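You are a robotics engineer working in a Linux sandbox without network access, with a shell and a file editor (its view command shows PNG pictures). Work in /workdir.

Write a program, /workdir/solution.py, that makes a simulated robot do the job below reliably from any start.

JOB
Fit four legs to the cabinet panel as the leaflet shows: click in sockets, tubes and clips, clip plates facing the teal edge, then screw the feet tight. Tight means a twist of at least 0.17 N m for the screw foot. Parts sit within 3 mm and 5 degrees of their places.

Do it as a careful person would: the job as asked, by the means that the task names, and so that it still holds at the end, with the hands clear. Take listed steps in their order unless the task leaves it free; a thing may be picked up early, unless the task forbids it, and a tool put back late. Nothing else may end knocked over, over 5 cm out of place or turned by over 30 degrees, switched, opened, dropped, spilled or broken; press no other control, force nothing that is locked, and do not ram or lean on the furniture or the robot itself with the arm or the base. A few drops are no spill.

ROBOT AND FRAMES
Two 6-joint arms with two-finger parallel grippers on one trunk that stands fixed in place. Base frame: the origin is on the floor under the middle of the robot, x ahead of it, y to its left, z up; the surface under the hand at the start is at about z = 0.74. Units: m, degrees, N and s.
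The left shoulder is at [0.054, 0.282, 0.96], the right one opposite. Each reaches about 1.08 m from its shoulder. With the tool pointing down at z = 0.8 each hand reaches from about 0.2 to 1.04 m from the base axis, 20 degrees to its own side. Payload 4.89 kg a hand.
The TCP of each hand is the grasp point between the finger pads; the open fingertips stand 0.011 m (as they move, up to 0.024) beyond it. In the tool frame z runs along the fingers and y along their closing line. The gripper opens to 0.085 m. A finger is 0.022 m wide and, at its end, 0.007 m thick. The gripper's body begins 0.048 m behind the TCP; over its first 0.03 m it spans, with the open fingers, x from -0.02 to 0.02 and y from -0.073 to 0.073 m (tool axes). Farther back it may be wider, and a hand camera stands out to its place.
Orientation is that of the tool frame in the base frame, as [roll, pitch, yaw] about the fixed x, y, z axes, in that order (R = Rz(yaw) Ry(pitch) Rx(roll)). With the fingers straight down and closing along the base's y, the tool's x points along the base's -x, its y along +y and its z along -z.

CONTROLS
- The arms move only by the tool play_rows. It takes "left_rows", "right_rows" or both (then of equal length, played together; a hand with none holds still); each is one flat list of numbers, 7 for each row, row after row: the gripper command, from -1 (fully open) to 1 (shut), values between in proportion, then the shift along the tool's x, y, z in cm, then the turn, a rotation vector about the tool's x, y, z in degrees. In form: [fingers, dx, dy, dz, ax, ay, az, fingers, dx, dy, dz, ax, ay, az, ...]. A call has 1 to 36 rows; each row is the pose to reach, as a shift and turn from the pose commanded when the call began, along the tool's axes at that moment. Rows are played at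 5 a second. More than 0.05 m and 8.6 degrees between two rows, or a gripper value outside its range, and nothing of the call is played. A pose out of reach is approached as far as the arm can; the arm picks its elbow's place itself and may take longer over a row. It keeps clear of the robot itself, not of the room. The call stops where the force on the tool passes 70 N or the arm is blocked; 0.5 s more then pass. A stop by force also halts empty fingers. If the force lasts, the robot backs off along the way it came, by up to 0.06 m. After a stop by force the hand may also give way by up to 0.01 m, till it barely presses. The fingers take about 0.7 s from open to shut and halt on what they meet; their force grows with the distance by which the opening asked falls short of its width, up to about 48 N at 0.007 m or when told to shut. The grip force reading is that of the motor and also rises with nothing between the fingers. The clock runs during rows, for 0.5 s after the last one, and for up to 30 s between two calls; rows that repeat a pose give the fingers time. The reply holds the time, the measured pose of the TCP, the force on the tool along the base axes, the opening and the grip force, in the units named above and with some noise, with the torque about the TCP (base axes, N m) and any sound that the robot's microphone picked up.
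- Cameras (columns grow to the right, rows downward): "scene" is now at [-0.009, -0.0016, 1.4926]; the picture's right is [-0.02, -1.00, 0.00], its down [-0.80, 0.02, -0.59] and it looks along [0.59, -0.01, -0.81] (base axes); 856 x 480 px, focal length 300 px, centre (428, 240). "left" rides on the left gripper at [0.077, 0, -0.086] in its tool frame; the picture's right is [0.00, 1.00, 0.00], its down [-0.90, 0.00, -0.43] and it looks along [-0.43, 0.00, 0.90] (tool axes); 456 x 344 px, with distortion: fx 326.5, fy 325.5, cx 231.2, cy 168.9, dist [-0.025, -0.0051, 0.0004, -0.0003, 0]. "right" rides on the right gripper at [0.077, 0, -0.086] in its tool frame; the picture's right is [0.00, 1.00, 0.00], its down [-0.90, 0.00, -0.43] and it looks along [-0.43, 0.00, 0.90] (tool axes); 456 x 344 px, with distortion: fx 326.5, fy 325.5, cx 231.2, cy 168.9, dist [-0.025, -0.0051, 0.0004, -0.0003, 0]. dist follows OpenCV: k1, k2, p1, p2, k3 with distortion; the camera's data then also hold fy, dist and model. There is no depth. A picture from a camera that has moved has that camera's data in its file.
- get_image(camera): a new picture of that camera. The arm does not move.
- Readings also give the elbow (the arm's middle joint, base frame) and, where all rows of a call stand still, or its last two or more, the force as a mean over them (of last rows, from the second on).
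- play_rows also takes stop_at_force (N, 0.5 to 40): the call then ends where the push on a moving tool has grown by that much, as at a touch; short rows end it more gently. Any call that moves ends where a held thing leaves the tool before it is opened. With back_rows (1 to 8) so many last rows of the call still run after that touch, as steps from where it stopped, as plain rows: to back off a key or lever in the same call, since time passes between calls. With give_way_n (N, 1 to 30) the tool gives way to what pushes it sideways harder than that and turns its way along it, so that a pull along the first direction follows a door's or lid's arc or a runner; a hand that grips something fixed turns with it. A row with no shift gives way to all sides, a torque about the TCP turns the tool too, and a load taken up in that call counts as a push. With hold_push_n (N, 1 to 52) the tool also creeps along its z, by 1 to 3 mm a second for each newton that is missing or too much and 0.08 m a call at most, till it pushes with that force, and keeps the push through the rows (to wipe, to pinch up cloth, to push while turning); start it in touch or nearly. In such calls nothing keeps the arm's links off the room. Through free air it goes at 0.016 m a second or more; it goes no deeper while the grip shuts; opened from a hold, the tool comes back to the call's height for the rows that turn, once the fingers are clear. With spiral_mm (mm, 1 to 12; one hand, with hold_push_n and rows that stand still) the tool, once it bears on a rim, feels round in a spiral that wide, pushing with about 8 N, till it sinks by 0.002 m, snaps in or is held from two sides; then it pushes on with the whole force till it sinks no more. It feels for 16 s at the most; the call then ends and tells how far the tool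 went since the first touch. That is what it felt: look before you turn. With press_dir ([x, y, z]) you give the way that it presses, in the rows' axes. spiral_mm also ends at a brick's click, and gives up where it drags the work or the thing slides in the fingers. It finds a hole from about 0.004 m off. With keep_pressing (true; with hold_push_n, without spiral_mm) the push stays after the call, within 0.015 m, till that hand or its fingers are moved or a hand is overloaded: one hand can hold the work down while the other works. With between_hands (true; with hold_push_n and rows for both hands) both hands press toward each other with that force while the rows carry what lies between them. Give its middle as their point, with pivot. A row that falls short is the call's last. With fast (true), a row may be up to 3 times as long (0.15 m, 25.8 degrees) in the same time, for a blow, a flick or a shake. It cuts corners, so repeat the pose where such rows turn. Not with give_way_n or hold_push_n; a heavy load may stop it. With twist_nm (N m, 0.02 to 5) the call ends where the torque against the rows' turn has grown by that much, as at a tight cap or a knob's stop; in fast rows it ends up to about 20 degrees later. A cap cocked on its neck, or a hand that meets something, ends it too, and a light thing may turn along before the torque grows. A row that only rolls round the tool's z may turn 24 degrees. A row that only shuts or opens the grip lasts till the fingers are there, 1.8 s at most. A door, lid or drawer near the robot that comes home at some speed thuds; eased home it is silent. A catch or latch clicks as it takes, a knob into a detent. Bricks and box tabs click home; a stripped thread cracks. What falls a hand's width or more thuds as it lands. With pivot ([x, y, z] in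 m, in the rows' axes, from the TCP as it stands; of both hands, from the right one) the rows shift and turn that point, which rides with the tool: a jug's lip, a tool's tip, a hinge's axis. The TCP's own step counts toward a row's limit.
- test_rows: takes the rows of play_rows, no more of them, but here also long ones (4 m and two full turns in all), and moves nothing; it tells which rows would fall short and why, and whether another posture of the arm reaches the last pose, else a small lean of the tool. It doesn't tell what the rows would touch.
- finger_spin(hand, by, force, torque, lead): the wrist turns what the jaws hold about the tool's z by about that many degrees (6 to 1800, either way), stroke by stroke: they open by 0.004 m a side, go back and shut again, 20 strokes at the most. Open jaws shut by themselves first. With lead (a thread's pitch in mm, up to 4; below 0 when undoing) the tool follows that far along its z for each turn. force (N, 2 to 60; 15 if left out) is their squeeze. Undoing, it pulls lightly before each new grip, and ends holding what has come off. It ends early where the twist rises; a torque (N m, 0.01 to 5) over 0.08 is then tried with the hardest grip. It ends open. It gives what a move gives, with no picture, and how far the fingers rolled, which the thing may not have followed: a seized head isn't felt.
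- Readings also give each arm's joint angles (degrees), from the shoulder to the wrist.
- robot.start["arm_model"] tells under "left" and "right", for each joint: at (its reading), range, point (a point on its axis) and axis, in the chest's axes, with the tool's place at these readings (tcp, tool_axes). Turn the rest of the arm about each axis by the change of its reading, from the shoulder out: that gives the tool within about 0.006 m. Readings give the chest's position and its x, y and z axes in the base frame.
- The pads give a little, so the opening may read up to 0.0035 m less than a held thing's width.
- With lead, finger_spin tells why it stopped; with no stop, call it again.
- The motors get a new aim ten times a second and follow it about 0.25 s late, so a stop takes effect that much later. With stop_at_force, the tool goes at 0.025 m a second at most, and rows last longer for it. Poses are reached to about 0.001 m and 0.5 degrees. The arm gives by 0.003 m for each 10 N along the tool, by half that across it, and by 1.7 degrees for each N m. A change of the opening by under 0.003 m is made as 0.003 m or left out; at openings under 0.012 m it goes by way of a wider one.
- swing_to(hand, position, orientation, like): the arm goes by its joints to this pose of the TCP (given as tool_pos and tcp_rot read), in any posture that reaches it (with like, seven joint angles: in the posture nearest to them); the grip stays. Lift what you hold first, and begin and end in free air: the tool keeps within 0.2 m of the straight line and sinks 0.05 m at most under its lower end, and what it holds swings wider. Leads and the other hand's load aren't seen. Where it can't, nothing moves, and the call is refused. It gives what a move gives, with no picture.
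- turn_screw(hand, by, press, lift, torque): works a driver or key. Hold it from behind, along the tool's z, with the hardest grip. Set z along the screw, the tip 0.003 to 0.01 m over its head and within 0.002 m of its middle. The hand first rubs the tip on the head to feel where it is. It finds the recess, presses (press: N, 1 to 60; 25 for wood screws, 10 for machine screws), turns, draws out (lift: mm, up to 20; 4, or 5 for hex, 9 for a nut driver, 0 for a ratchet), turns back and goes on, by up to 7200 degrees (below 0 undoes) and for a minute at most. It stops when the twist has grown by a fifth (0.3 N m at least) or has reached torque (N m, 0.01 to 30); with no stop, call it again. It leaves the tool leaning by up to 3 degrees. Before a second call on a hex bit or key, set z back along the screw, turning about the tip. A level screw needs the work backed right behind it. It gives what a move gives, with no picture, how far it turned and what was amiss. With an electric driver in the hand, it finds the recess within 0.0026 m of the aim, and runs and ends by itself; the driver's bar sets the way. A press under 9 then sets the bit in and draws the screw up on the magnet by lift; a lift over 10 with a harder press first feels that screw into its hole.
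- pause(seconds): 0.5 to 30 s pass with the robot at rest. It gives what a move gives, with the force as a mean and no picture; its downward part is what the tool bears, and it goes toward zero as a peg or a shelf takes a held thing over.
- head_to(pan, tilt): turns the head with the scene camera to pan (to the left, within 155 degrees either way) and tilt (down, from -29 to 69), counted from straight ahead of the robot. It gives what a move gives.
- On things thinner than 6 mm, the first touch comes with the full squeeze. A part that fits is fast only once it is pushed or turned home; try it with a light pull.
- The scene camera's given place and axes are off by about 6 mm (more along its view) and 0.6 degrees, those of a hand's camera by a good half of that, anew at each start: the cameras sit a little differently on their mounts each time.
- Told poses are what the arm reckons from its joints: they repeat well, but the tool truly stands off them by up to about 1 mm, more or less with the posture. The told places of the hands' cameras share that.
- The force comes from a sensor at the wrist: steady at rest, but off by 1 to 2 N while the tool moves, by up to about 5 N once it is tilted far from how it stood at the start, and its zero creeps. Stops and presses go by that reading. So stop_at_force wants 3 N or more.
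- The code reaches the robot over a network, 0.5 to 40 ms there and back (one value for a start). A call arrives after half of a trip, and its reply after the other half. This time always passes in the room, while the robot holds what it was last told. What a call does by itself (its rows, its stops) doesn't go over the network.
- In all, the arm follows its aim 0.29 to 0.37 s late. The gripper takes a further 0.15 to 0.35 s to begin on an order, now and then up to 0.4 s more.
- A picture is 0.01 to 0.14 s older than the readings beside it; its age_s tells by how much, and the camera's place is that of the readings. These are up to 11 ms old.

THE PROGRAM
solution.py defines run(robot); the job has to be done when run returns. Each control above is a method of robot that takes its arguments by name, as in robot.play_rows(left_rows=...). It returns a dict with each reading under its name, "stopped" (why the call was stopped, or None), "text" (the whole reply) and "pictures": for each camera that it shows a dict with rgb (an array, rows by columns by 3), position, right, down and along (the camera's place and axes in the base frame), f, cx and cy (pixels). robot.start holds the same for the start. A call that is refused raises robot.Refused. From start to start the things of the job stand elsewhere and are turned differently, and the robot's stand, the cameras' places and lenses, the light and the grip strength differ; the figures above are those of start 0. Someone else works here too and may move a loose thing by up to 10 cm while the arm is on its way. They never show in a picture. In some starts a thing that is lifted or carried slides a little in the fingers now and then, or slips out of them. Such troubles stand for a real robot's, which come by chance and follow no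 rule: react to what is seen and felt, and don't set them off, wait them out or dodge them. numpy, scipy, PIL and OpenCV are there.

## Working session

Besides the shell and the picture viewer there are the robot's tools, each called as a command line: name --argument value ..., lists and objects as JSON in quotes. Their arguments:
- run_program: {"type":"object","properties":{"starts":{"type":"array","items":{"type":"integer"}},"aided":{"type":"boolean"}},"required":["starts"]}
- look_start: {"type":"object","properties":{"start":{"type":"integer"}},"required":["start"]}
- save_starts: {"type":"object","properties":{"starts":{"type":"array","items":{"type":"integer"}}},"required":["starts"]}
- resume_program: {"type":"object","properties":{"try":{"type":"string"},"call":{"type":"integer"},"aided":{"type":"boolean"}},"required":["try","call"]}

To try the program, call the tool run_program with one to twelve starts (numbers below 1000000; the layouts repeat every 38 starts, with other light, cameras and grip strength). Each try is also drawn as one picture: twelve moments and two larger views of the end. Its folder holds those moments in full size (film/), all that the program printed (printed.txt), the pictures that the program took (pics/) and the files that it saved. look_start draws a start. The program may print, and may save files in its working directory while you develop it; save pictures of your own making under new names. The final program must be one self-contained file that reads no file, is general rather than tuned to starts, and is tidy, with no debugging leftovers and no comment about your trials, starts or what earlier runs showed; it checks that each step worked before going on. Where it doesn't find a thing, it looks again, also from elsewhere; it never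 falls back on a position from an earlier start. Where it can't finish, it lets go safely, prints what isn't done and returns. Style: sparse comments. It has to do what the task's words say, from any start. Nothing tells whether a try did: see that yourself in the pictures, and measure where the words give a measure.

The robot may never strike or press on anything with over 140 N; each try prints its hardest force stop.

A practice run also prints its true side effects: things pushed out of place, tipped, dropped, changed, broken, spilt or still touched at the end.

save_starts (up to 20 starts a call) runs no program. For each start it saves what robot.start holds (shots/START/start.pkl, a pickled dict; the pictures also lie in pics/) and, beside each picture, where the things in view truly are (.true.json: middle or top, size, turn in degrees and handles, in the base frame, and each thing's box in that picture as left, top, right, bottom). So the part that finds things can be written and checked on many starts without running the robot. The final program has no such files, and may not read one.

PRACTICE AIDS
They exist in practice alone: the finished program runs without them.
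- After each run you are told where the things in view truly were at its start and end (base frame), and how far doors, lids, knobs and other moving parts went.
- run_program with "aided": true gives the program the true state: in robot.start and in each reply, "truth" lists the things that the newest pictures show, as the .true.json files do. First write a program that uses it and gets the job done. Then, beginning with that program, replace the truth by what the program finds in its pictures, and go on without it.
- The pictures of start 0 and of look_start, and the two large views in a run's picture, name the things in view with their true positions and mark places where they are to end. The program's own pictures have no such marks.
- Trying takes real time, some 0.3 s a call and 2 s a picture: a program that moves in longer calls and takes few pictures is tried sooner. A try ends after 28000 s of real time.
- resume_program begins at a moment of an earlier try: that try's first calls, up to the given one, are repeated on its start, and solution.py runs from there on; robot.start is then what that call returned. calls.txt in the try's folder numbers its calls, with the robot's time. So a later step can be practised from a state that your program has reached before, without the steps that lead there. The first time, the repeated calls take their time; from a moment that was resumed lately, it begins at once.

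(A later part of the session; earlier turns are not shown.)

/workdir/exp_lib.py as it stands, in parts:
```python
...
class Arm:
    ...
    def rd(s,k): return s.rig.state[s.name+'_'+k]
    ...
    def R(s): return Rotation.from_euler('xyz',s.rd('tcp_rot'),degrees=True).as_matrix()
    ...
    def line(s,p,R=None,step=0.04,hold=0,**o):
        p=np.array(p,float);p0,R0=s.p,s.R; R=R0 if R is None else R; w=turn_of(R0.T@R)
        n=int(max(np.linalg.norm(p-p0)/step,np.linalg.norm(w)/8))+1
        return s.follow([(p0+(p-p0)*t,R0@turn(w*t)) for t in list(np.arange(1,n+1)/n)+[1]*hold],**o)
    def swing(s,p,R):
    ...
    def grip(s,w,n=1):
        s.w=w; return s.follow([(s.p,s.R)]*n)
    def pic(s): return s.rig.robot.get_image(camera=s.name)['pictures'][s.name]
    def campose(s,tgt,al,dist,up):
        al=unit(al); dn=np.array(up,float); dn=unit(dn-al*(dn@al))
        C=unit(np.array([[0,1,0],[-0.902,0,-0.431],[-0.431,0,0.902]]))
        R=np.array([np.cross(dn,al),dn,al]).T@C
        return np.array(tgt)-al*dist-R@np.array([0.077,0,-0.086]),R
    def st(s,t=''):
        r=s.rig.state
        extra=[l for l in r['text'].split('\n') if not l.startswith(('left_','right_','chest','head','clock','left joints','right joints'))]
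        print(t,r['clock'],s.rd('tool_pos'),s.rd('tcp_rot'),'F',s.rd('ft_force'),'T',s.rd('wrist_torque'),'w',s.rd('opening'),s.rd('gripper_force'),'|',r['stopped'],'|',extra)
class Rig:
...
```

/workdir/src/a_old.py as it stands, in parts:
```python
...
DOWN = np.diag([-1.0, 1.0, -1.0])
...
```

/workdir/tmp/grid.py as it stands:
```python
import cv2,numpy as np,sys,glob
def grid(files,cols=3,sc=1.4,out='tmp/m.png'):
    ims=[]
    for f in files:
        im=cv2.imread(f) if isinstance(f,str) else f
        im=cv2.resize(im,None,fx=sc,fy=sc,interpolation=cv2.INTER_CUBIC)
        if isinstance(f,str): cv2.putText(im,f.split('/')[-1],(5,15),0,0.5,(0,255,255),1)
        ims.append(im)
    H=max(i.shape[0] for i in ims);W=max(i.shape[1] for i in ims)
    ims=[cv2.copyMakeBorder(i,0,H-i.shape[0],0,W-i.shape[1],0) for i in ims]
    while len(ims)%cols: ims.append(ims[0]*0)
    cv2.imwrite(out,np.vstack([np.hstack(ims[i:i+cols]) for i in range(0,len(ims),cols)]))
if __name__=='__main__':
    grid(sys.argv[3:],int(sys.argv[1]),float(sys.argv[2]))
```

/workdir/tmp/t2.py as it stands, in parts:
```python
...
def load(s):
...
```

```bash
cd /workdir && python tmp/t2.py 11 2>&1 | tail -40; ls runs start0/pics shots/0 shots/0/pics
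```

```text
start 11 teal [0.  5.6] yaw err -0.3 boards [np.float64(0.77), np.float64(0.74)]
! clip 0.34 [ 0.55  0.55 -0.18] err [-4. -2. 13.] tilt 92/0 alt [('clip', 0.33, 92)] 0.5s
  socket 0.75 [0.75 0.65 0.9 ] err [-3.  1.  1.] tilt 110/110 alt [('socket', 0.6, 147)] 0.4s
  socket 0.60 [0.85 0.64 0.92] err [-0.  1. -2.] tilt 3/0 alt [('socket', 0.53, 144)] 0.4s
  foot 0.76 [0.8  0.63 0.94] err [-0.  3.  0.] tilt 56/58 alt [('foot', 0.61, 151)] 0.3s
! socket 0.50 [0.84 0.45 0.66] err [1. 0. 6.] tilt 173/0 alt [('foot', 0.48, 3)] 0.4s
! socket 0.01 [ 0.35  0.36 -0.6 ] err [ 90. -60.  11.] tilt 84/90 alt [('foot', 0.0, 89)] 0.5s
! foot 0.33 [ 0.38  0.64 -0.3 ] err [ 1. -5. 10.] tilt 116/84 alt [('socket', 0.28, 62)] 0.4s
! socket 0.19 [ 0.3   0.34 -0.52] err [26.  8. 10.] tilt 108/90 alt [('foot', 0.18, 98)] 0.5s
! foot 0.03 [ 0.32  0.51 -0.7 ] err [-82. -53.  -3.] tilt 90/90 alt [('foot', -0.02, 90)] 0.4s
! socket 0.20 [ 0.42  0.45 -0.48] err [ -1. -17.  10.] tilt 112/0 alt [('foot', 0.16, 90)] 0.5s
! foot -0.17 [ 0.14  0.18 -0.92] err [91. 98. 49.] tilt 111/0 alt [('foot', -0.18, 95)] 0.4s
  tube 0.67 [0.62 0.72 0.78] err [-3. -1. -1.] tilt 90/90 alt [('tube', 0.51, 92)] 0.3s
  tube 0.73 [0.93 0.63 0.47] err [ 1. -1. -1.] tilt 79/84 alt [('tube', 0.73, 98)] 0.2s
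! tube 0.21 [ 0.48  0.38 -0.11] err [8. 2. 4.] tilt 130/0 alt [('tube', 0.18, 53)] 0.3s
! tube 0.03 [ 0.34  0.37 -0.42] err [-14. -40.  39.] tilt 51/84 alt [('tube', 0.03, 128)] 0.2s
  clip 0.35 [ 0.51  0.54 -0.15] err [ 0. -4.  6.] tilt 87/0 alt [('clip', 0.33, 87)] 0.4s
  socket 0.57 [0.81 0.66 0.85] err [-2.  0. -0.] tilt 1/0 alt [('socket', 0.54, 144)] 0.4s
  foot 0.68 [0.71 0.56 0.8 ] err [ 1. -1. -2.] tilt 89/92 alt [('foot', 0.51, 113)] 0.4s
! foot 0.61 [0.79 0.53 0.67] err [ 9. -5.  4.] tilt 150/0 alt [('socket', 0.57, 141)] 0.4s
  foot 0.47 [0.77 0.59 0.47] err [ 5. -5. -4.] tilt 26/0 alt [('foot', 0.43, 22)] 0.5s
! socket 0.11 [ 0.44  0.37 -0.32] err [145. -40.  22.] tilt 87/92 alt [('foot', 0.08, 61)] 0.4s
! socket 0.21 [ 0.5   0.56 -0.53] err [134.  57.   9.] tilt 88/92 alt [('foot', 0.14, 95)] 0.3s
! foot 0.31 [0.64 0.45 0.18] err [166. -24.  31.] tilt 91/92 alt [('foot', 0.31, 66)] 0.2s
! foot 0.29 [ 0.33  0.64 -0.46] err [ 4.  6. 12.] tilt 121/90 alt [('socket', -0.0, 84)] 0.4s
! foot 0.56 [1.   0.44 0.56] err [177.  81.  30.] tilt 146/92 alt [('socket', 0.27, 107)] 0.2s
! foot 0.19 [ 0.38  0.48 -0.53] err [10. -4. -3.] tilt 86/90 alt [('foot', 0.17, 89)] 0.5s
! foot 0.02 [ 0.35  0.41 -0.64] err [ 27. -77.  14.] tilt 59/92 alt [('foot', 0.01, 91)] 0.5s
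! socket -0.10 [ 0.12  0.13 -0.86] err [-6. 74. 21.] tilt 112/92 alt [('socket', -0.15, 91)] 0.3s
  tube 0.63 [0.54 0.72 0.78] err [-1.  1.  0.] tilt 93/90 alt [('tube', 0.38, 129)] 0.3s
  tube 0.56 [0.81 0.54 0.52] err [-2.  0.  7.] tilt 88/90 alt [('tube', 0.52, 125)] 0.3s
runs:
002_start1
004_start0
005_start0
006_start0
007_start0
008_start0
009_start6
010_start0
010_start1
010_start11
010_start2
010_start5
010_start7

shots/0:
pics
start.pkl

shots/0/pics:
000_left.json
000_left.png
000_left.true.json
000_right.json
000_right.png
000_right.true.json
000_scene.json
000_scene.png
000_scene.true.json

start0/pics:
000_left.json
000_left.png
000_right.json
000_right.png
000_scene.json
000_scene.png
```

View /workdir/start0/pics/000_scene.png

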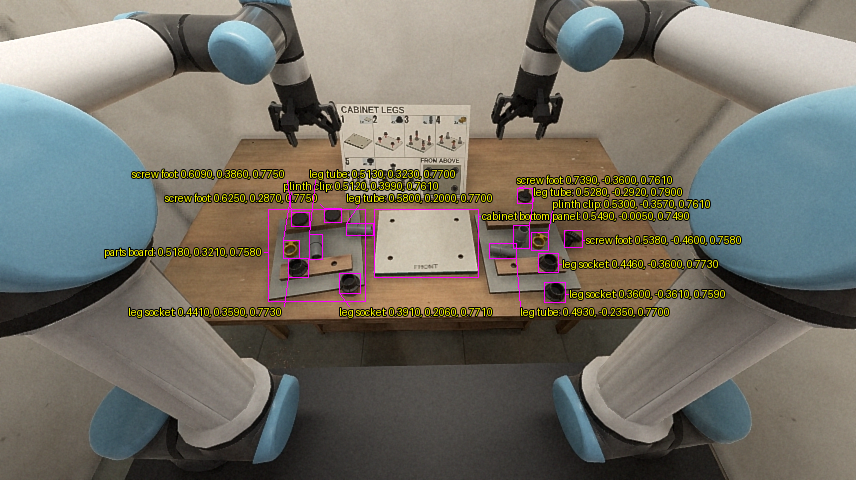

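View /workdir/tmp/m.png

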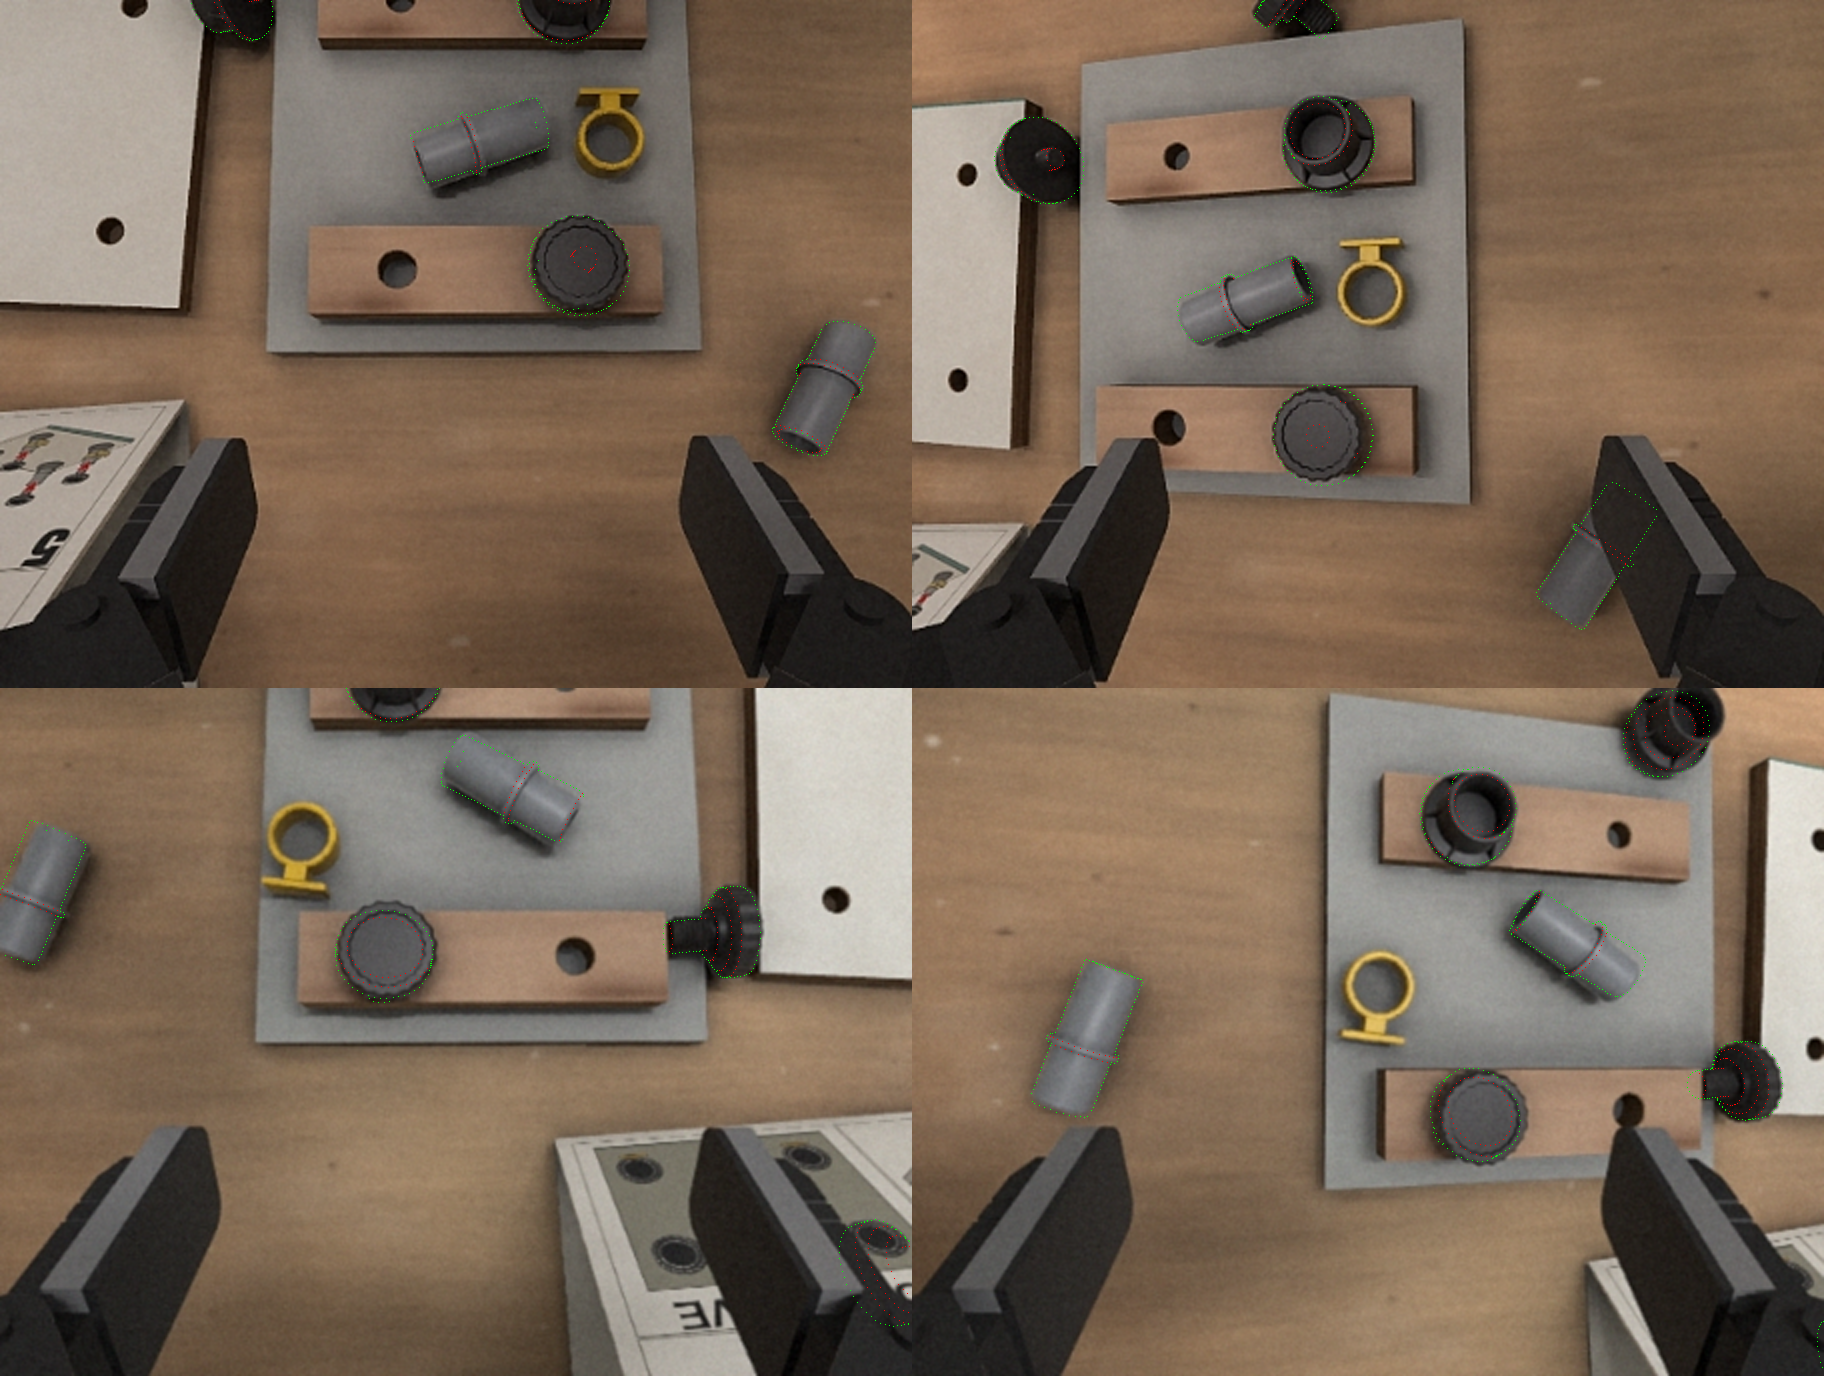

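```bash
cd /workdir && ls runs/009_start6 runs/009_start6/pics runs/005_start0/pics runs/004_start0/pics tmp; cat runs/009_start6/printed.txt | cut -c1-260 | head -60; cat runs/009_start6/calls.txt | head -5
```

```text
runs/004_start0/pics:
000_left.json
000_left.png
000_right.json
000_right.png
000_scene.json
000_scene.png
003_left.json
003_left.png

runs/005_start0/pics:
000_left.json
000_left.png
000_right.json
000_right.png
000_scene.json
000_scene.png
003_left.json
003_left.png
005_left.json
005_left.png
008_left.json
008_left.png
010_left.json
010_left.png
012_left.json
012_left.png
014_left.json
014_left.png
017_left.json
017_left.png

runs/009_start6:
calls.txt
film
film.png
pics
printed.txt
solution.py

runs/009_start6/pics:
000_left.json
000_left.png
000_right.json
000_right.png
000_scene.json
000_scene.png
008_right.json
008_right.png
015_right.json
015_right.png
022_right.json
022_right.png
025_left.json
025_left.png
027_left.json
027_left.png
034_right.json
034_right.png
041_right.json
041_right.png
049_right.json
049_right.png
051_left.json
051_left.png
054_left.json
054_left.png
060_right.json
060_right.png
067_right.json
067_right.png
076_left.json
076_left.png
078_right.json
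078_right.png
080_right.json
080_right.png
086_left.json
086_left.png
095_left.json
095_left.png
099_right.json
099_right.png

tmp:
b0.py
b1.py
cal0.py
cam.py
grid.py
m.png
mont.py
ortho.py
t1.py
t2.py
grip 5.6 [0.4037, -0.3204, 0.804] [180.0, 0.0, 180.0] F [0.7, 0.4, 0.5] T [-0.04, 0.08, 0.01] w 0.0408 50.2 | None | []
over 10.3 [0.4057, -0.0553, 0.8137] [180.0, 0.0, 180.0] F [-0.4, 0.9, -0.4] T [-0.12, -0.05, -0.01] w 0.0408 50.2 | None | []
touch 11.5 [0.4056, -0.0553, 0.8031] [180.0, 0.0, 180.0] F [0.4, 1.8, -5.5] T [-0.14, 0.0, 0.03] w 0.0408 49.7 | stopped in row 1 (right hand): the force on the tool changed by as much as was asked; the commanded pose now lies on the row's line, as far along a
spiral 28.7 [0.4063, -0.0551, 0.7986] [179.7, 0.7, 179.1] F [4.3, 2.8, 7.5] T [-0.07, -0.17, 0.08] w 0.0408 49.8 | None | ['the right tool went since the first touch: [0.0004, 0.0, -0.0034]']
grip 36.3 [0.4896, -0.2548, 0.8337] [-179.9, 0.1, 179.9] F [0.4, 0.8, 0.9] T [-0.08, 0.06, -0.01] w 0.0296 50.5 | None | []
shown 39.5 [0.4494, -0.0002, 0.9997] [-179.8, 0.1, 179.9] F [-0.3, 0.3, -0.6] T [-0.03, -0.04, 0.0] w 0.0296 50.7 | None | []
over 54.8 [0.4048, -0.0553, 0.8713] [179.9, 0.0, -179.9] F [0.0, 1.1, 0.0] T [-0.15, -0.01, 0.01] w 0.0296 51.0 | None | []
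touch 56.5 [0.405, -0.0552, 0.8493] [179.9, -0.1, -179.9] F [0.3, 0.3, -0.4] T [-0.05, 0.04, 0.0] w 0.0296 50.6 | stopped in row 2 (right hand): the force on the tool changed by as much as was asked; the commanded pose now lies on the row's line, as far along 
spiral 73.8 [0.4058, -0.055, 0.8464] [180.0, 0.0, 179.4] F [-1.6, -0.3, 6.5] T [-0.17, 0.1, 0.0] w 0.0296 50.7 | None | ['the right tool went since the first touch: [0.0005, 0.0001, -0.0023]']
pull 75.2 [0.406, -0.0549, 0.8464] [180.0, 0.0, 179.9] F [-0.3, 0.4, -0.2] T [-0.07, -0.04, -0.02] w 0.0296 50.6 | None | []
grip 83.6 [0.4891, -0.3445, 0.7787] [180.0, 0.0, -179.9] F [0.1, 1.1, 0.5] T [-0.14, 0.02, -0.03] w 0.0388 50.2 | None | []
shown 87.5 [0.4492, -0.0, 1.0] [180.0, -0.1, -179.9] F [0.2, 0.4, 0.1] T [-0.07, 0.03, -0.01] w 0.0388 49.8 | None | []
over 102.8 [0.4051, -0.0549, 0.8725] [-179.9, 0.0, -179.9] F [0.2, 0.4, 0.3] T [-0.05, 0.02, 0.0] w 0.0388 50.0 | None | []
touch 103.9 [0.4055, -0.0544, 0.8689] [-179.9, 0.0, -179.9] F [0.1, -0.4, 0.5] T [0.05, 0.0, 0.0] w 0.0388 50.1 | stopped in row 1 (right hand): the force on the tool changed by as much as was asked; the commanded pose now lies on the row's line, as far along 
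spiral 121.1 [0.4052, -0.057, 0.8666] [179.5, 0.1, -179.9] F [0.8, 2.8, 7.0] T [0.1, 0.07, -0.02] w 0.0388 50.3 | None | ['the right tool went since the first touch: [-0.0006, -0.0028, -0.0025]']
pull 122.5 [0.405, -0.0583, 0.8672] [179.8, 0.0, -179.9] F [0.2, 1.3, 2.0] T [-0.04, 0.05, -0.01] w 0.0388 50.1 | None | []
grip 132.3 [0.576, 0.4208, 0.805] [-179.8, 0.0, 180.0] F [0.8, 0.6, 1.0] T [-0.1, 0.1, 0.02] w 0.052 50.1 | None | []
shown 136.5 [0.4478, -0.0009, 0.998] [179.8, 0.0, -179.9] F [-0.6, 1.5, -0.3] T [-0.21, -0.09, 0.02] w 0.052 50.2 | None | []
over 151.6 [0.4048, -0.0546, 0.8965] [-179.7, 0.1, 179.8] F [0.3, 0.4, -0.2] T [-0.04, 0.05, 0.0] w 0.052 50.7 | None | []
touch 152.9 [0.4048, -0.0549, 0.8879] [-179.7, 0.1, 179.8] F [0.4, -0.1, 2.2] T [0.04, 0.08, 0.0] w 0.052 50.3 | stopped in row 1 (left hand): the force on the tool changed by as much as was asked; the commanded pose now lies on the row's line, as far along as
spiral 158.4 [0.4078, -0.0545, 0.8879] [-179.6, -0.2, 179.8] F [0.6, 0.8, 0.4] T [-0.1, 0.09, 0.02] w 0.052 50.1 | stopped in row 10 (left hand): it sank and bears again, or is held from two sides; the commanded pose is now the measured one | ['the left tool w
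spin 180.9 [0.4085, -0.0526, 0.892] [-179.9, -0.2, 169.9] F [0.1, 0.7, -0.4] T [-0.11, -0.01, -0.01] w 0.0 40.5 | the grip shut on nothing | ['fingers rolled: 190.0', 'strokes: 2', 'stopped: the grip shut on nothing']
spin 183.0 [0.4085, -0.0526, 0.892] [-179.9, -0.2, 169.9] F [-0.1, 0.8, -0.4] T [-0.12, -0.03, -0.01] w 0.0 40.4 | the jaws are shut, and hold nothing | ['fingers rolled: 0.0', 'strokes: 0', 'stopped: the jaws are shut, and hold nothing']
spin 185.1 [0.4085, -0.0526, 0.892] [-179.9, -0.2, 169.9] F [-0.2, 1.0, -0.3] T [-0.14, -0.03, -0.01] w 0.0 40.8 | the jaws are shut, and hold nothing | ['fingers rolled: 0.0', 'strokes: 0', 'stopped: the jaws are shut, and hold nothing']
231.3759322166443
1 2.2 s play_rows
2 3.6 s play_rows
3 5.6 s play_rows
4 6.8 s play_rows
5 9.1 s play_rows
```

```bash
cd /workdir && cat runs/009_start6/solution.py; python - <<'E'
import pickle
S=pickle.load(open('shots/6/start.pkl','rb'))
import json
for t in json.load(open('shots/6/pics/000_scene.true.json')): print({k:v for k,v in t.items() if k!='box'}) if isinstance(t,dict) else print(t)
E
```

```text
import sys
sys.path.insert(0,'/workdir')
from exp_lib import *
def run(robot):
    t0=time.time()
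    g=Rig(robot); L,R=g.L,g.R
    def show(A,B,dz):
        sg=1 if A is L else -1
        P=np.array([0.45,0.0,1.0])
        A.swing(P,DOWN); A.st('shown'); A.pic()
        if A.rd('opening')<0.005: return False
        B.swing(*B.campose(P-[0,0,dz],[0,sg,0],0.17,[0,0,1])); B.pic()
        A.line(P,yawed(90*sg)@DOWN); B.pic()
        A.line(P,DOWN)
        B.swing([0.45,-0.35*sg,1.05],DOWN)
        return A.rd('opening')>0.005
    def take(A,xy,z,w):
        A.w=w; A.swing([*xy,z+0.1],DOWN); A.line([*xy,z],hold=1); A.grip(0); A.st('grip'); A.line([*xy,z+0.12])
    def put(A,xy,z,push=30):
        A.swing([*xy,z+0.08],DOWN); A.line([*xy,z+0.006],hold=1); A.pic(); A.st('over')
        assert A.rd('opening')>0.005
        A.line([*xy,z-0.04],stop_at_force=5); A.st('touch')
        A.follow([(A.p,A.R)]*10,hold_push_n=push,spiral_mm=4); A.st('spiral')
    H=np.array([0.475,0.05])+[-0.07,0.105]
    take(L,[0.405,0.42],0.8035,0.06) if 0 else None
    take(R,[0.405,-0.32],0.8035,0.06)
    H=np.array([0.475,0.05])+[-0.07,-0.105]
    put(R,H,0.8035-0.754+0.758)
    R.grip(0.06); R.line(R.p+[0,0,0.1]); R.pic()
    take(R,[0.49,-0.255],0.833,0.06)
    show(R,L,0.04)
    put(R,H,0.833-0.752+0.784)
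    R.line(R.p+[0,0,0.003],step=0.001); R.st('pull')
    R.grip(0.06); R.line(R.p+[0,0,0.1]); R.pic()
    take(R,[0.489,-0.345],0.7785,0.06)
    show(R,L,0.02)
    put(R,H,0.7785-0.752+0.84)
    R.line(R.p+[0,0,0.003],step=0.001); R.st('pull')
    R.grip(0.06); R.line(R.p+[0,0,0.1]); R.pic()
    R.swing([0.45,-0.35,1.05],DOWN)
    take(L,[0.575,0.42],0.805,0.075)
    show(L,R,0.03)
    put(L,H,0.805-0.754+0.84,10)
    for i in range(3):
        g.call('finger_spin',hand='left',by=720,force=15,torque=0.2,lead=2); L.st('spin')
    L.line(L.p+[0,0,0.1]); L.pic()
    L.swing([0.45,0.35,1.05],DOWN)
    R.swing(*R.campose([*H,0.82],[0,1,-0.4],0.22,[0,0,1])); R.pic()
    print(time.time()-t0)
time_s
things
```

View /workdir/runs/005_start0/pics/003_left.png

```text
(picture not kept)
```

```bash
cd /workdir && cat > solution.py <<'E'
import sys
sys.path.insert(0,'/workdir')
from exp_lib import *
def run(robot):
    t0=time.time()
    g=Rig(robot); L,R=g.L,g.R
    def truth(name,near):
        T=robot.get_image(camera='scene')['truth']
        c=[t for t in T if name in t['name']]
        t=min(c,key=lambda t:np.linalg.norm(np.array(t['centre'])[:2]-near[:2])) if c else None
        print('TRUTH',t and {k:v for k,v in t.items() if k in('name','centre','tilt','yaw','top')}); return t
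    def take(A,xy,z,w):
        A.w=w; A.swing([*xy,z+0.1],DOWN); A.line([*xy,z],hold=1); A.grip(0); A.st('grip'); A.line([*xy,z+0.15])
    def short(A,t): 
        r=g.state
        print(t,np.round(A.p*1e3,1),A.rd('ft_force'),A.rd('wrist_torque'),A.rd('opening'),[l for l in r['text'].split('\n') if l.startswith('heard')],(r['stopped'] or '')[:60])
    def curve(A,xy,z,lim=52,n=60):
        A.swing([*xy,z+0.08],DOWN); A.line([*xy,z+0.006],hold=1); A.line([*xy,z+0.004],hold=1)
        for i in range(n):
            A.line([*xy,z+0.003-0.001*i],hold=2); short(A,'c%d'%i)
            if A.rd('ft_force')[2]>lim: break
        zz=z+0.003-0.001*i
        for j in range(1,14):
            A.line([*xy,zz+0.002*j],hold=2); short(A,'u%d'%j)
            if A.rd('ft_force')[2]<-3: break
    H=np.array([0.475,0.05])+[-0.07,-0.105]
    truth('cab',H)
    take(R,[0.405,-0.32],0.8035,0.06)
    curve(R,H,0.8035-0.754+0.758)
    R.grip(0.06); R.line(R.p+[0,0,0.1]); R.pic()
    R.swing([0.45,-0.35,1.05],DOWN); t=truth('socket',H); truth('cab',H)
    H=np.array(t['centre'][:2])
    take(R,[0.49,-0.255],0.825,0.06)
    curve(R,H,0.825-0.752+0.784)
    R.grip(0.06); R.line(R.p+[0,0,0.1]); R.pic()
    R.swing([0.45,-0.35,1.05],DOWN); t=truth('tube',H); truth('cab',H)
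    H=np.array(t['centre'][:2])
    take(R,[0.489,-0.345],0.7785,0.06)
    curve(R,H,0.7785-0.752+0.839,lim=45)
    R.grip(0.06); R.line(R.p+[0,0,0.1]); R.pic()
    R.swing([0.45,-0.35,1.05],DOWN); truth('clip',H)
    L.swing(*L.campose([*H,0.81],[0,-1,-0.4],0.2,[0,0,1])); L.pic()
    print(time.time()-t0)
E
```

```text
(no output)
```

run_program --starts '[6]' --aided true

```text
start 6: the program ran to its end; ended at 203 s after 167 calls; force stops 0; side effects: none; picture: runs/011_start6/film.png
truly, at the start (base frame, m): cabinet bottom panel middle [0.475, 0.05, 0.749], turned -90.0 degrees; leg socket middle [0.608, 0.512, 0.759], turned -117.0 degrees; leg tube middle [0.47, 0.286, 0.77], turned 170.0 degrees; screw foot middle [0.605, 0.255, 0.773], turned -87.0 degrees; plinth clip middle [0.489, 0.445, 0.761], turned -90.0 degrees; leg socket middle [0.345, -0.146, 0.771], turned 174.0 degrees; leg tube middle [0.672, -0.318, 0.758], turned -3.0 degrees; screw foot middle [0.601, -0.151, 0.773], turned -19.0 degrees; plinth clip middle [0.489, -0.345, 0.761], turned -90.0 degrees; leg socket middle [0.384, 0.523, 0.766], turned -117.0 degrees; leg tube middle [0.478, 0.376, 0.77], turned 41.0 degrees; screw foot middle [0.575, 0.42, 0.775], turned -90.0 degrees; leg socket middle [0.405, -0.32, 0.773], turned -90.0 degrees; leg tube middle [0.49, -0.255, 0.79], turned -90.0 degrees; screw foot middle [0.588, -0.389, 0.773], turned 37.0 degrees; parts board middle [0.475, 0.37, 0.758], turned -90.0 degrees
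truly, at the end (base frame, m): cabinet bottom panel middle [0.469, 0.05, 0.749], turned -91.0 degrees; leg socket middle [0.608, 0.512, 0.759], turned -117.0 degrees; leg socket middle [0.345, -0.146, 0.771], turned 174.0 degrees; leg tube middle [0.672, -0.318, 0.758], turned -3.0 degrees; screw foot middle [0.601, -0.151, 0.773], turned -19.0 degrees; plinth clip middle [0.469, -0.041, 0.767], turned -80.0 degrees; leg socket middle [0.384, 0.523, 0.766], turned -117.0 degrees; screw foot middle [0.575, 0.42, 0.775], turned -90.0 degrees; leg socket middle [0.398, -0.054, 0.765], turned -91.0 degrees; leg tube middle [0.398, -0.054, 0.801], turned -91.0 degrees; screw foot middle [0.588, -0.389, 0.773], turned 37.0 degrees; parts board middle [0.475, -0.27, 0.758], turned -90.0 degrees; leaflet middle [0.769, 0.036, 0.873], turned -89.0 degrees; parts board middle [0.475, 0.37, 0.758], turned -90.0 degrees
4, -0.16, 0.02] 0.0388 [] 
c19 [401.4 -51.9 849.2] [6.2, -1.3, 27.0] [-0.06, -0.19, 0.01] 0.0388 [] 
c20 [401.2 -51.9 848.1] [7.2, -1.2, 26.5] [-0.06, -0.18, 0.01] 0.0388 [] 
c21 [401.1 -51.9 847.6] [7.0, -1.2, 26.7] [-0.07, -0.21, 0.01] 0.0388 [] 
c22 [400.8 -52.  845.8] [6.4, -1.3, 26.3] [-0.06, -0.2, 0.01] 0.0388 [] 
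c23 [400.7 -52.  845.8] [6.3, -1.5, 26.4] [-0.04, -0.21, 0.0] 0.0388 [] 
c24 [400.7 -52.1 844.5] [3.8, 1.2, 27.0] [-0.07, -0.14, 0.03] 0.0388 [] 
c25 [400.6 -52.1 844.1] [4.2, 1.2, 27.2] [-0.04, -0.15, 0.03] 0.0388 [] 
c26 [400.4 -52.2 841.9] [1.9, -2.0, 27.4] [-0.05, -0.12, 0.01] 0.0388 [] 
c27 [400.4 -52.2 841.8] [1.7, -2.0, 27.3] [-0.06, -0.15, 0.02] 0.0388 [] 
c28 [400.4 -52.  839.6] [-0.5, -2.4, 27.2] [-0.07, -0.16, 0.0] 0.0384 [] 
c29 [400.4 -52.  839.6] [-0.5, -2.3, 27.0] [-0.09, -0.15, 0.0] 0.0384 [] 
c30 [400.7 -51.9 838.3] [-2.9, -0.4, 26.8] [0.01, -0.13, 0.02] 0.0384 [] 
c31 [400.9 -51.9 837.6] [-3.0, 0.1, 26.7] [-0.02, -0.11, 0.02] 0.0384 [] 
c32 [401.  -52.  836.2] [-3.6, 0.2, 27.9] [-0.06, -0.2, 0.01] 0.0384 [] 
c33 [401.1 -52.  836.2] [-4.0, -0.1, 29.1] [-0.08, -0.14, -0.01] 0.0384 [] 
c34 [401.1 -52.  835.8] [-4.5, 0.0, 33.1] [-0.2, -0.09, -0.04] 0.0384 [] 
c35 [401.3 -52.  835.3] [-6.0, -0.7, 36.3] [-0.21, -0.18, -0.04] 0.0384 [] 
c36 [401.3 -52.  835.3] [-5.0, -1.4, 43.3] [-0.22, -0.14, -0.01] 0.0384 [] 
c37 [401.3 -51.9 834.9] [-6.7, -3.2, 52.9] [-0.18, -0.04, -0.02] 0.0388 [] 
u1 [401.2 -52.  834.6] [-7.4, -4.2, 55.6] [-0.14, -0.02, -0.02] 0.0388 [] 
u2 [401.2 -51.9 834.6] [-4.1, -3.4, 53.3] [-0.14, -0.01, -0.02] 0.0388 [] 
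u3 [401.2 -52.  834.6] [-2.5, -2.1, 45.3] [-0.11, -0.05, -0.02] 0.0388 [] 
u4 [401.2 -52.  834.5] [-0.1, 0.0, 32.3] [-0.08, -0.15, -0.03] 0.0388 [] 
u5 [401.1 -52.1 834.6] [3.9, 2.8, 13.9] [-0.01, -0.23, -0.04] 0.0388 [] 
u6 [398.3 -53.7 837.6] [0.0, 0.6, -0.1] [-0.08, -0.02, 0.0] 0.0388 [] 
u7 [400.9 -50.9 845.3] [-0.2, 0.5, -0.4] [-0.06, -0.05, -0.01] 0.0388 [] 
u8 [401.2 -52.1 847.6] [0.2, 0.5, 0.1] [-0.06, 0.03, -0.02] 0.0388 [] 
u9 [401.3 -52.2 849.5] [0.0, 0.6, -0.1] [-0.08, -0.01, -0.02] 0.0388 [] 
u10 [400.9 -52.  851.7] [-0.3, 0.9, -0.5] [-0.14, -0.05, -0.01] 0.0388 [] 
u11 [401.1 -52.2 853.5] [-0.2, 0.5, -0.4] [-0.08, -0.04, -0.02] 0.0388 [] 
u12 [401.1 -52.2 855.5] [0.1, 0.5, -0.4] [-0.08, 0.0, -0.02] 0.0388 [] 
u13 [401.  -52.  857.6] [-0.6, 0.6, 0.0] [-0.1, -0.09, 0.0] 0.0388 [] 
TRUTH {'name': 'plinth clip', 'centre': [0.469, -0.041, 0.767], 'yaw': -80.0, 'tilt': 180}
239.41476798057556
```

```bash
cd /workdir && cat runs/011_start6/printed.txt | cut -c1-150 | head -105; ls runs/011_start6/pics
```

```text
TRUTH {'name': 'cabinet bottom panel', 'centre': [0.475, 0.05, 0.749], 'yaw': -90.0, 'tilt': 0}
grip 5.7 [0.4041, -0.3198, 0.8036] [180.0, 0.0, 180.0] F [0.5, 0.5, 0.3] T [-0.06, 0.08, 0.01] w 0.0408 50.2 | None | []
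c0 [404.1 -54.9 811.2] [-0.3, 0.6, -0.2] [-0.07, -0.03, -0.01] 0.0408 [] 
c1 [405.5 -54.6 808.8] [-0.1, 0.5, 0.0] [-0.07, 0.0, 0.0] 0.0408 [] 
c2 [405.5 -55.7 809. ] [-0.2, 0.3, 0.1] [-0.03, -0.01, -0.01] 0.0408 [] 
c3 [404.5 -54.9 806.9] [0.2, 0.6, 0.0] [-0.08, 0.02, 0.0] 0.0408 [] 
c4 [404.5 -54.9 806.9] [0.3, 0.6, 0.6] [-0.08, 0.03, 0.0] 0.0408 [] 
c5 [405.5 -54.8 805.8] [-0.7, 0.7, 0.8] [-0.1, -0.03, 0.0] 0.0408 [] 
c6 [405.7 -54.6 805.2] [-0.4, 0.7, 3.6] [-0.15, 0.02, -0.01] 0.0408 [] 
c7 [405.6 -54.9 804.6] [-0.1, 2.1, 5.7] [-0.08, -0.04, -0.01] 0.0408 [] 
c8 [405. -55. 804.] [1.9, 0.8, 7.6] [-0.11, -0.07, -0.01] 0.0408 [] 
c9 [404.9 -55.2 801.5] [-0.1, 1.9, 9.5] [-0.1, -0.04, 0.0] 0.0408 [] 
c10 [405.  -55.  801.3] [-0.4, 0.0, 11.9] [-0.18, -0.01, 0.0] 0.0408 [] 
c11 [405.  -54.9 800.9] [-1.1, -0.9, 16.3] [-0.22, 0.05, 0.01] 0.0408 [] 
c12 [405.  -54.9 800.5] [-1.4, -1.9, 19.4] [-0.18, 0.14, 0.0] 0.0408 [] 
c13 [405.1 -54.9 797.2] [-1.4, 0.2, 19.1] [-0.11, 0.06, 0.01] 0.0408 [] 
c14 [405.  -55.  795.6] [0.8, -1.1, 17.7] [-0.13, -0.03, 0.0] 0.0408 ['heard: snap'] 
c15 [405.  -55.  795.5] [0.7, -1.3, 17.3] [-0.09, -0.02, -0.01] 0.0408 [] 
c16 [405.  -55.  795.5] [-0.3, 0.8, 20.6] [-0.06, -0.01, -0.04] 0.0408 [] 
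c17 [405.  -55.  795.5] [-0.9, 0.5, 25.5] [-0.15, 0.02, 0.0] 0.0408 [] 
c18 [405.2 -55.2 793.9] [-1.1, -0.2, 28.6] [-0.09, 0.0, 0.0] 0.0408 [] 
c19 [405.2 -55.1 791.4] [-0.7, -2.7, 28.5] [-0.18, 0.01, -0.01] 0.0408 [] 
c20 [405.1 -55.  790.7] [-0.9, -2.6, 28.9] [-0.17, -0.03, 0.01] 0.0408 [] 
c21 [405.3 -54.9 789.4] [-1.2, -2.7, 28.8] [-0.17, -0.06, 0.02] 0.0408 [] 
c22 [405.3 -54.9 788.9] [1.1, -2.4, 28.9] [-0.15, -0.1, 0.01] 0.0408 [] 
c23 [405.  -54.9 787.4] [1.1, -2.4, 28.9] [-0.17, -0.06, 0.01] 0.0408 [] 
c24 [405.  -54.9 786.9] [1.0, -2.6, 28.8] [-0.15, -0.08, 0.02] 0.0408 [] 
c25 [404.9 -55.  785.3] [0.6, -2.6, 29.1] [-0.15, -0.12, 0.01] 0.0408 [] 
c26 [404.9 -55.  785.3] [-0.1, -2.9, 32.4] [-0.18, -0.13, 0.0] 0.0408 [] 
c27 [404.9 -55.  785.3] [-0.7, 0.1, 35.9] [-0.42, 0.01, -0.03] 0.0408 [] 
c28 [405.  -55.  785.2] [-4.8, -1.6, 42.7] [-0.18, -0.04, 0.0] 0.0408 [] 
c29 [405.  -55.  785.2] [-7.3, -3.8, 54.3] [-0.25, 0.07, 0.02] 0.0408 [] 
u1 [405.  -55.  785.2] [-4.9, -3.9, 58.8] [-0.3, 0.2, 0.01] 0.0408 [] 
u2 [405.  -55.  785.2] [-4.7, -3.7, 58.0] [-0.28, 0.18, -0.01] 0.0408 [] 
u3 [405.  -55.  785.2] [-4.1, -3.4, 52.0] [-0.15, 0.27, 0.0] 0.0408 [] 
u4 [405.1 -55.  785.1] [1.2, 1.7, 34.0] [0.23, -0.11, 0.22] 0.0408 [] 
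u5 [405.  -55.  785.1] [1.3, -0.9, 26.2] [-0.15, 0.45, -0.24] 0.0408 [] 
u6 [403.4 -55.4 785.2] [3.6, 1.7, 1.9] [-0.13, 0.01, -0.08] 0.0408 [] 
u7 [404.1 -55.7 792.5] [0.8, 1.2, -7.3] [-0.41, 0.21, 0.0] 0.0408 [] 
TRUTH {'name': 'leg socket', 'centre': [0.405, -0.057, 0.765], 'yaw': -90.0, 'tilt': 0}
TRUTH {'name': 'cabinet bottom panel', 'centre': [0.474, 0.049, 0.749], 'yaw': -90.0, 'tilt': 0}
grip 65.6 [0.4908, -0.2549, 0.8257] [-179.9, 0.0, 179.9] F [-0.1, 0.4, 0.5] T [-0.06, -0.01, 0.0] w 0.0296 50.6 | None | []
c0 [405.  -57.7 860.2] [0.0, 0.7, 0.2] [-0.1, 0.01, -0.02] 0.0296 [] 
c1 [405.  -56.6 859. ] [0.3, 0.5, -0.3] [-0.07, 0.04, 0.0] 0.0296 [] 
c2 [405.  -56.9 857.7] [0.2, 0.7, 0.1] [-0.11, 0.03, 0.0] 0.0296 [] 
c3 [404.9 -56.7 856.8] [0.4, 0.7, 0.2] [-0.12, 0.06, -0.01] 0.0296 [] 
c4 [405.  -57.6 855.7] [0.0, 0.8, 0.4] [-0.12, 0.02, -0.01] 0.0296 [] 
c5 [406.  -56.6 855.6] [0.2, 0.3, 0.5] [-0.04, 0.02, -0.01] 0.0296 [] 
c6 [404.6 -56.8 853.3] [0.1, 0.4, 0.5] [-0.06, 0.02, 0.0] 0.0296 [] 
c7 [404.6 -56.8 853.4] [0.1, 0.0, 0.5] [0.0, 0.03, 0.0] 0.0296 [] 
c8 [405.7 -57.8 852.2] [0.0, 1.1, 0.1] [-0.08, 0.07, -0.01] 0.0296 [] 
c9 [404.5 -56.9 851. ] [0.1, 0.4, -0.5] [-0.07, 0.03, -0.01] 0.0296 [] 
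c10 [404.6 -56.7 850.1] [-0.3, 0.5, 0.1] [-0.08, -0.04, -0.01] 0.0296 [] 
c11 [405.4 -56.6 848.9] [0.2, 0.5, 0.2] [-0.08, 0.03, -0.01] 0.0296 [] 
c12 [405.7 -57.6 847.9] [0.2, 0.5, -0.5] [-0.04, 0.07, -0.01] 0.0296 [] 
c13 [404.6 -56.7 846.8] [0.1, 0.8, -0.3] [-0.11, 0.03, 0.01] 0.0296 [] 
c14 [404.6 -57.7 845.7] [0.1, 1.0, -0.4] [-0.06, 0.04, 0.0] 0.0296 [] 
c15 [405.5 -56.6 845.6] [-0.1, 0.0, 0.1] [-0.01, -0.02, -0.01] 0.0296 [] 
c16 [404.5 -56.6 843.4] [0.6, 0.9, 0.0] [-0.12, 0.08, 0.0] 0.0296 [] 
c17 [404.6 -57.7 843.3] [0.4, 1.0, -0.2] [-0.12, 0.05, 0.01] 0.0296 [] 
c18 [405.6 -56.3 842.4] [0.2, 0.2, -0.1] [-0.03, 0.02, 0.01] 0.0296 [] 
c19 [404.7 -57.5 841. ] [0.8, 0.7, -0.3] [-0.03, 0.07, 0.0] 0.0296 [] 
c20 [405.3 -56.8 839.6] [0.0, -0.4, 0.0] [0.01, 0.06, -0.01] 0.0296 [] 
c21 [405.3 -56.8 839.6] [-0.2, 0.1, -0.1] [-0.09, 0.02, 0.0] 0.0296 [] 
c22 [404.4 -57.  838.2] [1.1, 0.2, 2.2] [-0.07, 0.01, 0.0] 0.0296 [] 
c23 [405.4 -56.6 838.2] [-0.8, 0.3, 6.1] [-0.14, 0.09, 0.01] 0.0296 [] 
c24 [405.7 -57.  838.1] [-1.0, 1.0, 10.5] [-0.12, 0.11, 0.01] 0.0296 [] 
c25 [405.5 -56.7 838. ] [-0.8, -0.6, 18.1] [-0.2, 0.11, 0.0] 0.0296 [] 
c26 [405.2 -56.9 837.8] [0.0, 0.8, 27.1] [-0.15, 0.0, 0.0] 0.0296 [] 
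c27 [405.1 -57.1 833.9] [0.6, -0.3, 29.9] [-0.16, 0.08, -0.01] 0.0296 ['heard: snap'] 
c28 [405.1 -57.1 833.7] [-0.4, -0.3, 32.8] [-0.15, 0.09, -0.01] 0.0296 [] 
c29 [405.2 -57.1 832.8] [-1.5, -4.0, 38.3] [-0.21, 0.12, -0.01] 0.0296 [] 
c30 [405.2 -57.1 832.5] [-3.2, -5.2, 46.1] [-0.29, 0.18, 0.0] 0.0296 [] 
c31 [405.1 -57.1 832.4] [-3.7, -6.8, 52.2] [-0.27, 0.19, -0.02] 0.0296 [] 
u1 [405.2 -57.1 832.4] [-6.0, -8.8, 57.3] [-0.13, 0.18, -0.05] 0.0296 [] 
u2 [405.1 -57.1 832.4] [-4.5, -10.3, 57.9] [0.1, 0.12, -0.11] 0.0296 [] 
u3 [405.1 -57.1 832.3] [-1.5, -5.7, 47.6] [-0.23, 0.05, 0.01] 0.0296 [] 
u4 [405.1 -57.1 832.3] [0.1, -3.9, 37.2] [-0.19, -0.06, -0.02] 0.0296 [] 
u5 [405.1 -57.1 832.3] [3.7, -1.3, 18.9] [-0.1, -0.21, -0.07] 0.0296 [] 
u6 [402.4 -57.3 832.3] [-0.2, 1.3, -3.2] [-0.04, -0.36, -0.07] 0.0296 [] 
TRUTH {'name': 'leg tube', 'centre': [0.401, -0.052, 0.801], 'yaw': -90.0, 'tilt': 0}
TRUTH {'name': 'cabinet bottom panel', 'centre': [0.472, 0.052, 0.749], 'yaw': -91.0, 'tilt': 0}
grip 127.2 [0.489, -0.3455, 0.7788] [-179.8, 0.0, 179.8] F [0.1, 0.5, 0.6] T [-0.07, 0.02, 0.01] w 0.0388 49.6 | None | []
c0 [400.  -51.6 868.3] [0.0, 0.0, 0.6] [0.0, -0.01, 0.01] 0.0388 [] 
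c1 [401.4 -52.4 868.6] [0.3, 0.5, 0.7] [-0.07, 0.03, 0.01] 0.0388 [] 
c2 [401.5 -51.3 866.1] [0.0, 0.5, 0.4] [-0.08, -0.02, 0.01] 0.0388 [] 
c3 [401.3 -52.  866.1] [0.1, 1.3, 3.0] [-0.04, 0.06, 0.0] 0.0388 [] 
c4 [401.1 -52.  866.1] [1.7, 0.8, 5.4] [-0.06, 0.0, 0.02] 0.0388 [] 
c5 [401.1 -51.9 866. ] [0.7, -0.1, 12.3] [-0.14, 0.05, 0.01] 0.0388 [] 
c6 [402.1 -52.  863.9] [2.4, -0.2, 13.5] [-0.15, -0.04, 0.01] 0.0388 [] 
c7 [402.4 -52.1 861.8] [6.1, -0.1, 13.4] [-0.06, 0.01, 0.0] 0.0388 [] 
c8 [401.  -52.3 859. ] [6.7, 0.7, 12.0] [0.02, -0.05, 0.0] 0.0388 [] 
c9 [400.7 -52.2 858.9] [5.2, 0.3, 10.9] [0.0, 0.03, 0.0] 0.0388 [] 
c10 [400.5 -52.2 858.9] [4.3, 0.2, 10.9] [0.0, 0.01, 0.0] 0.0388 [] 
c11 [400.2 -51.8 857.7] [2.7, -2.0, 12.0] [-0.2, -0.06, -0.01] 0.0388 [] 
c12 [400.3 -51.9 857.6] [-0.5, -0.6, 15.5] [-0.19, -0.01, -0.01] 0.0388 [] 
c13 [400.6 -51.9 857.5] [-3.9, -2.0, 20.9] [-0.17, 0.01, -0.02] 0.0388 [] 
c14 [401.1 -51.9 856.9] [-5.0, -2.8, 27.4] [-0.22, -0.06, -0.01] 0.0388 [] 
c15 [401.7 -51.7 854.1] [-2.5, -2.5, 28.6] [-0.26, -0.02, 0.01] 0.0388 [] 
c16 [402.  -51.8 852.1] [-0.6, -2.4, 26.8] [-0.21, -0.04, 0.01] 0.0388 [] 
c17 [402.  -51.8 851.9] [1.5, -2.1, 26.3] [-0.17, -0.06, 0.0] 0.0388 [] 
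c18 [401.9 -51.9 851.7] [3.5, -1.8, 28.1] [-0.14, -0.16, 0.02] 0.0388 [] 
c19 [401.4 -51.9 849.2] [6.2, -1.3, 27.0] [-0.06, -0.19, 0.01] 0.0388 [] 
c20 [401.2 -51.9 848.1] [7.2, -1.2, 26.5] [-0.06, -0.18, 0.01] 0.0388 [] 
c21 [401.1 -51.9 847.6] [7.0, -1.2, 26.7] [-0.07, -0.21, 0.01] 0.0388 [] 
000_left.json
000_left.png
000_right.json
000_right.png
000_scene.json
000_scene.png
001_scene.json
001_scene.png
058_right.json
058_right.png
060_scene.json
060_scene.png
061_scene.json
061_scene.png
118_right.json
118_right.png
121_scene.json
121_scene.png
122_scene.json
122_scene.png
191_right.json
191_right.png
193_scene.json
193_scene.png
195_left.json
195_left.png
```

```bash
cd /workdir && python tmp/grid.py 3 1.4 runs/011_start6/pics/195_left.png runs/011_start6/pics/118_right.png runs/011_start6/pics/191_right.png runs/009_start6/pics/025_left.png runs/009_start6/pics/051_left.png runs/009_start6/pics/099_right.png; grep -o "stopped in row 1 (right hand).*" runs/009_start6/printed.txt | head -1
```

```text
stopped in row 1 (right hand): the force on the tool changed by as much as was asked; the commanded pose now lies on the row's line, as far along as the tool got | ["stopped in row 1 (right hand): the force on the tool changed by as much as was asked; the commanded pose now lies on the row's line, as far along as the tool got"]
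```

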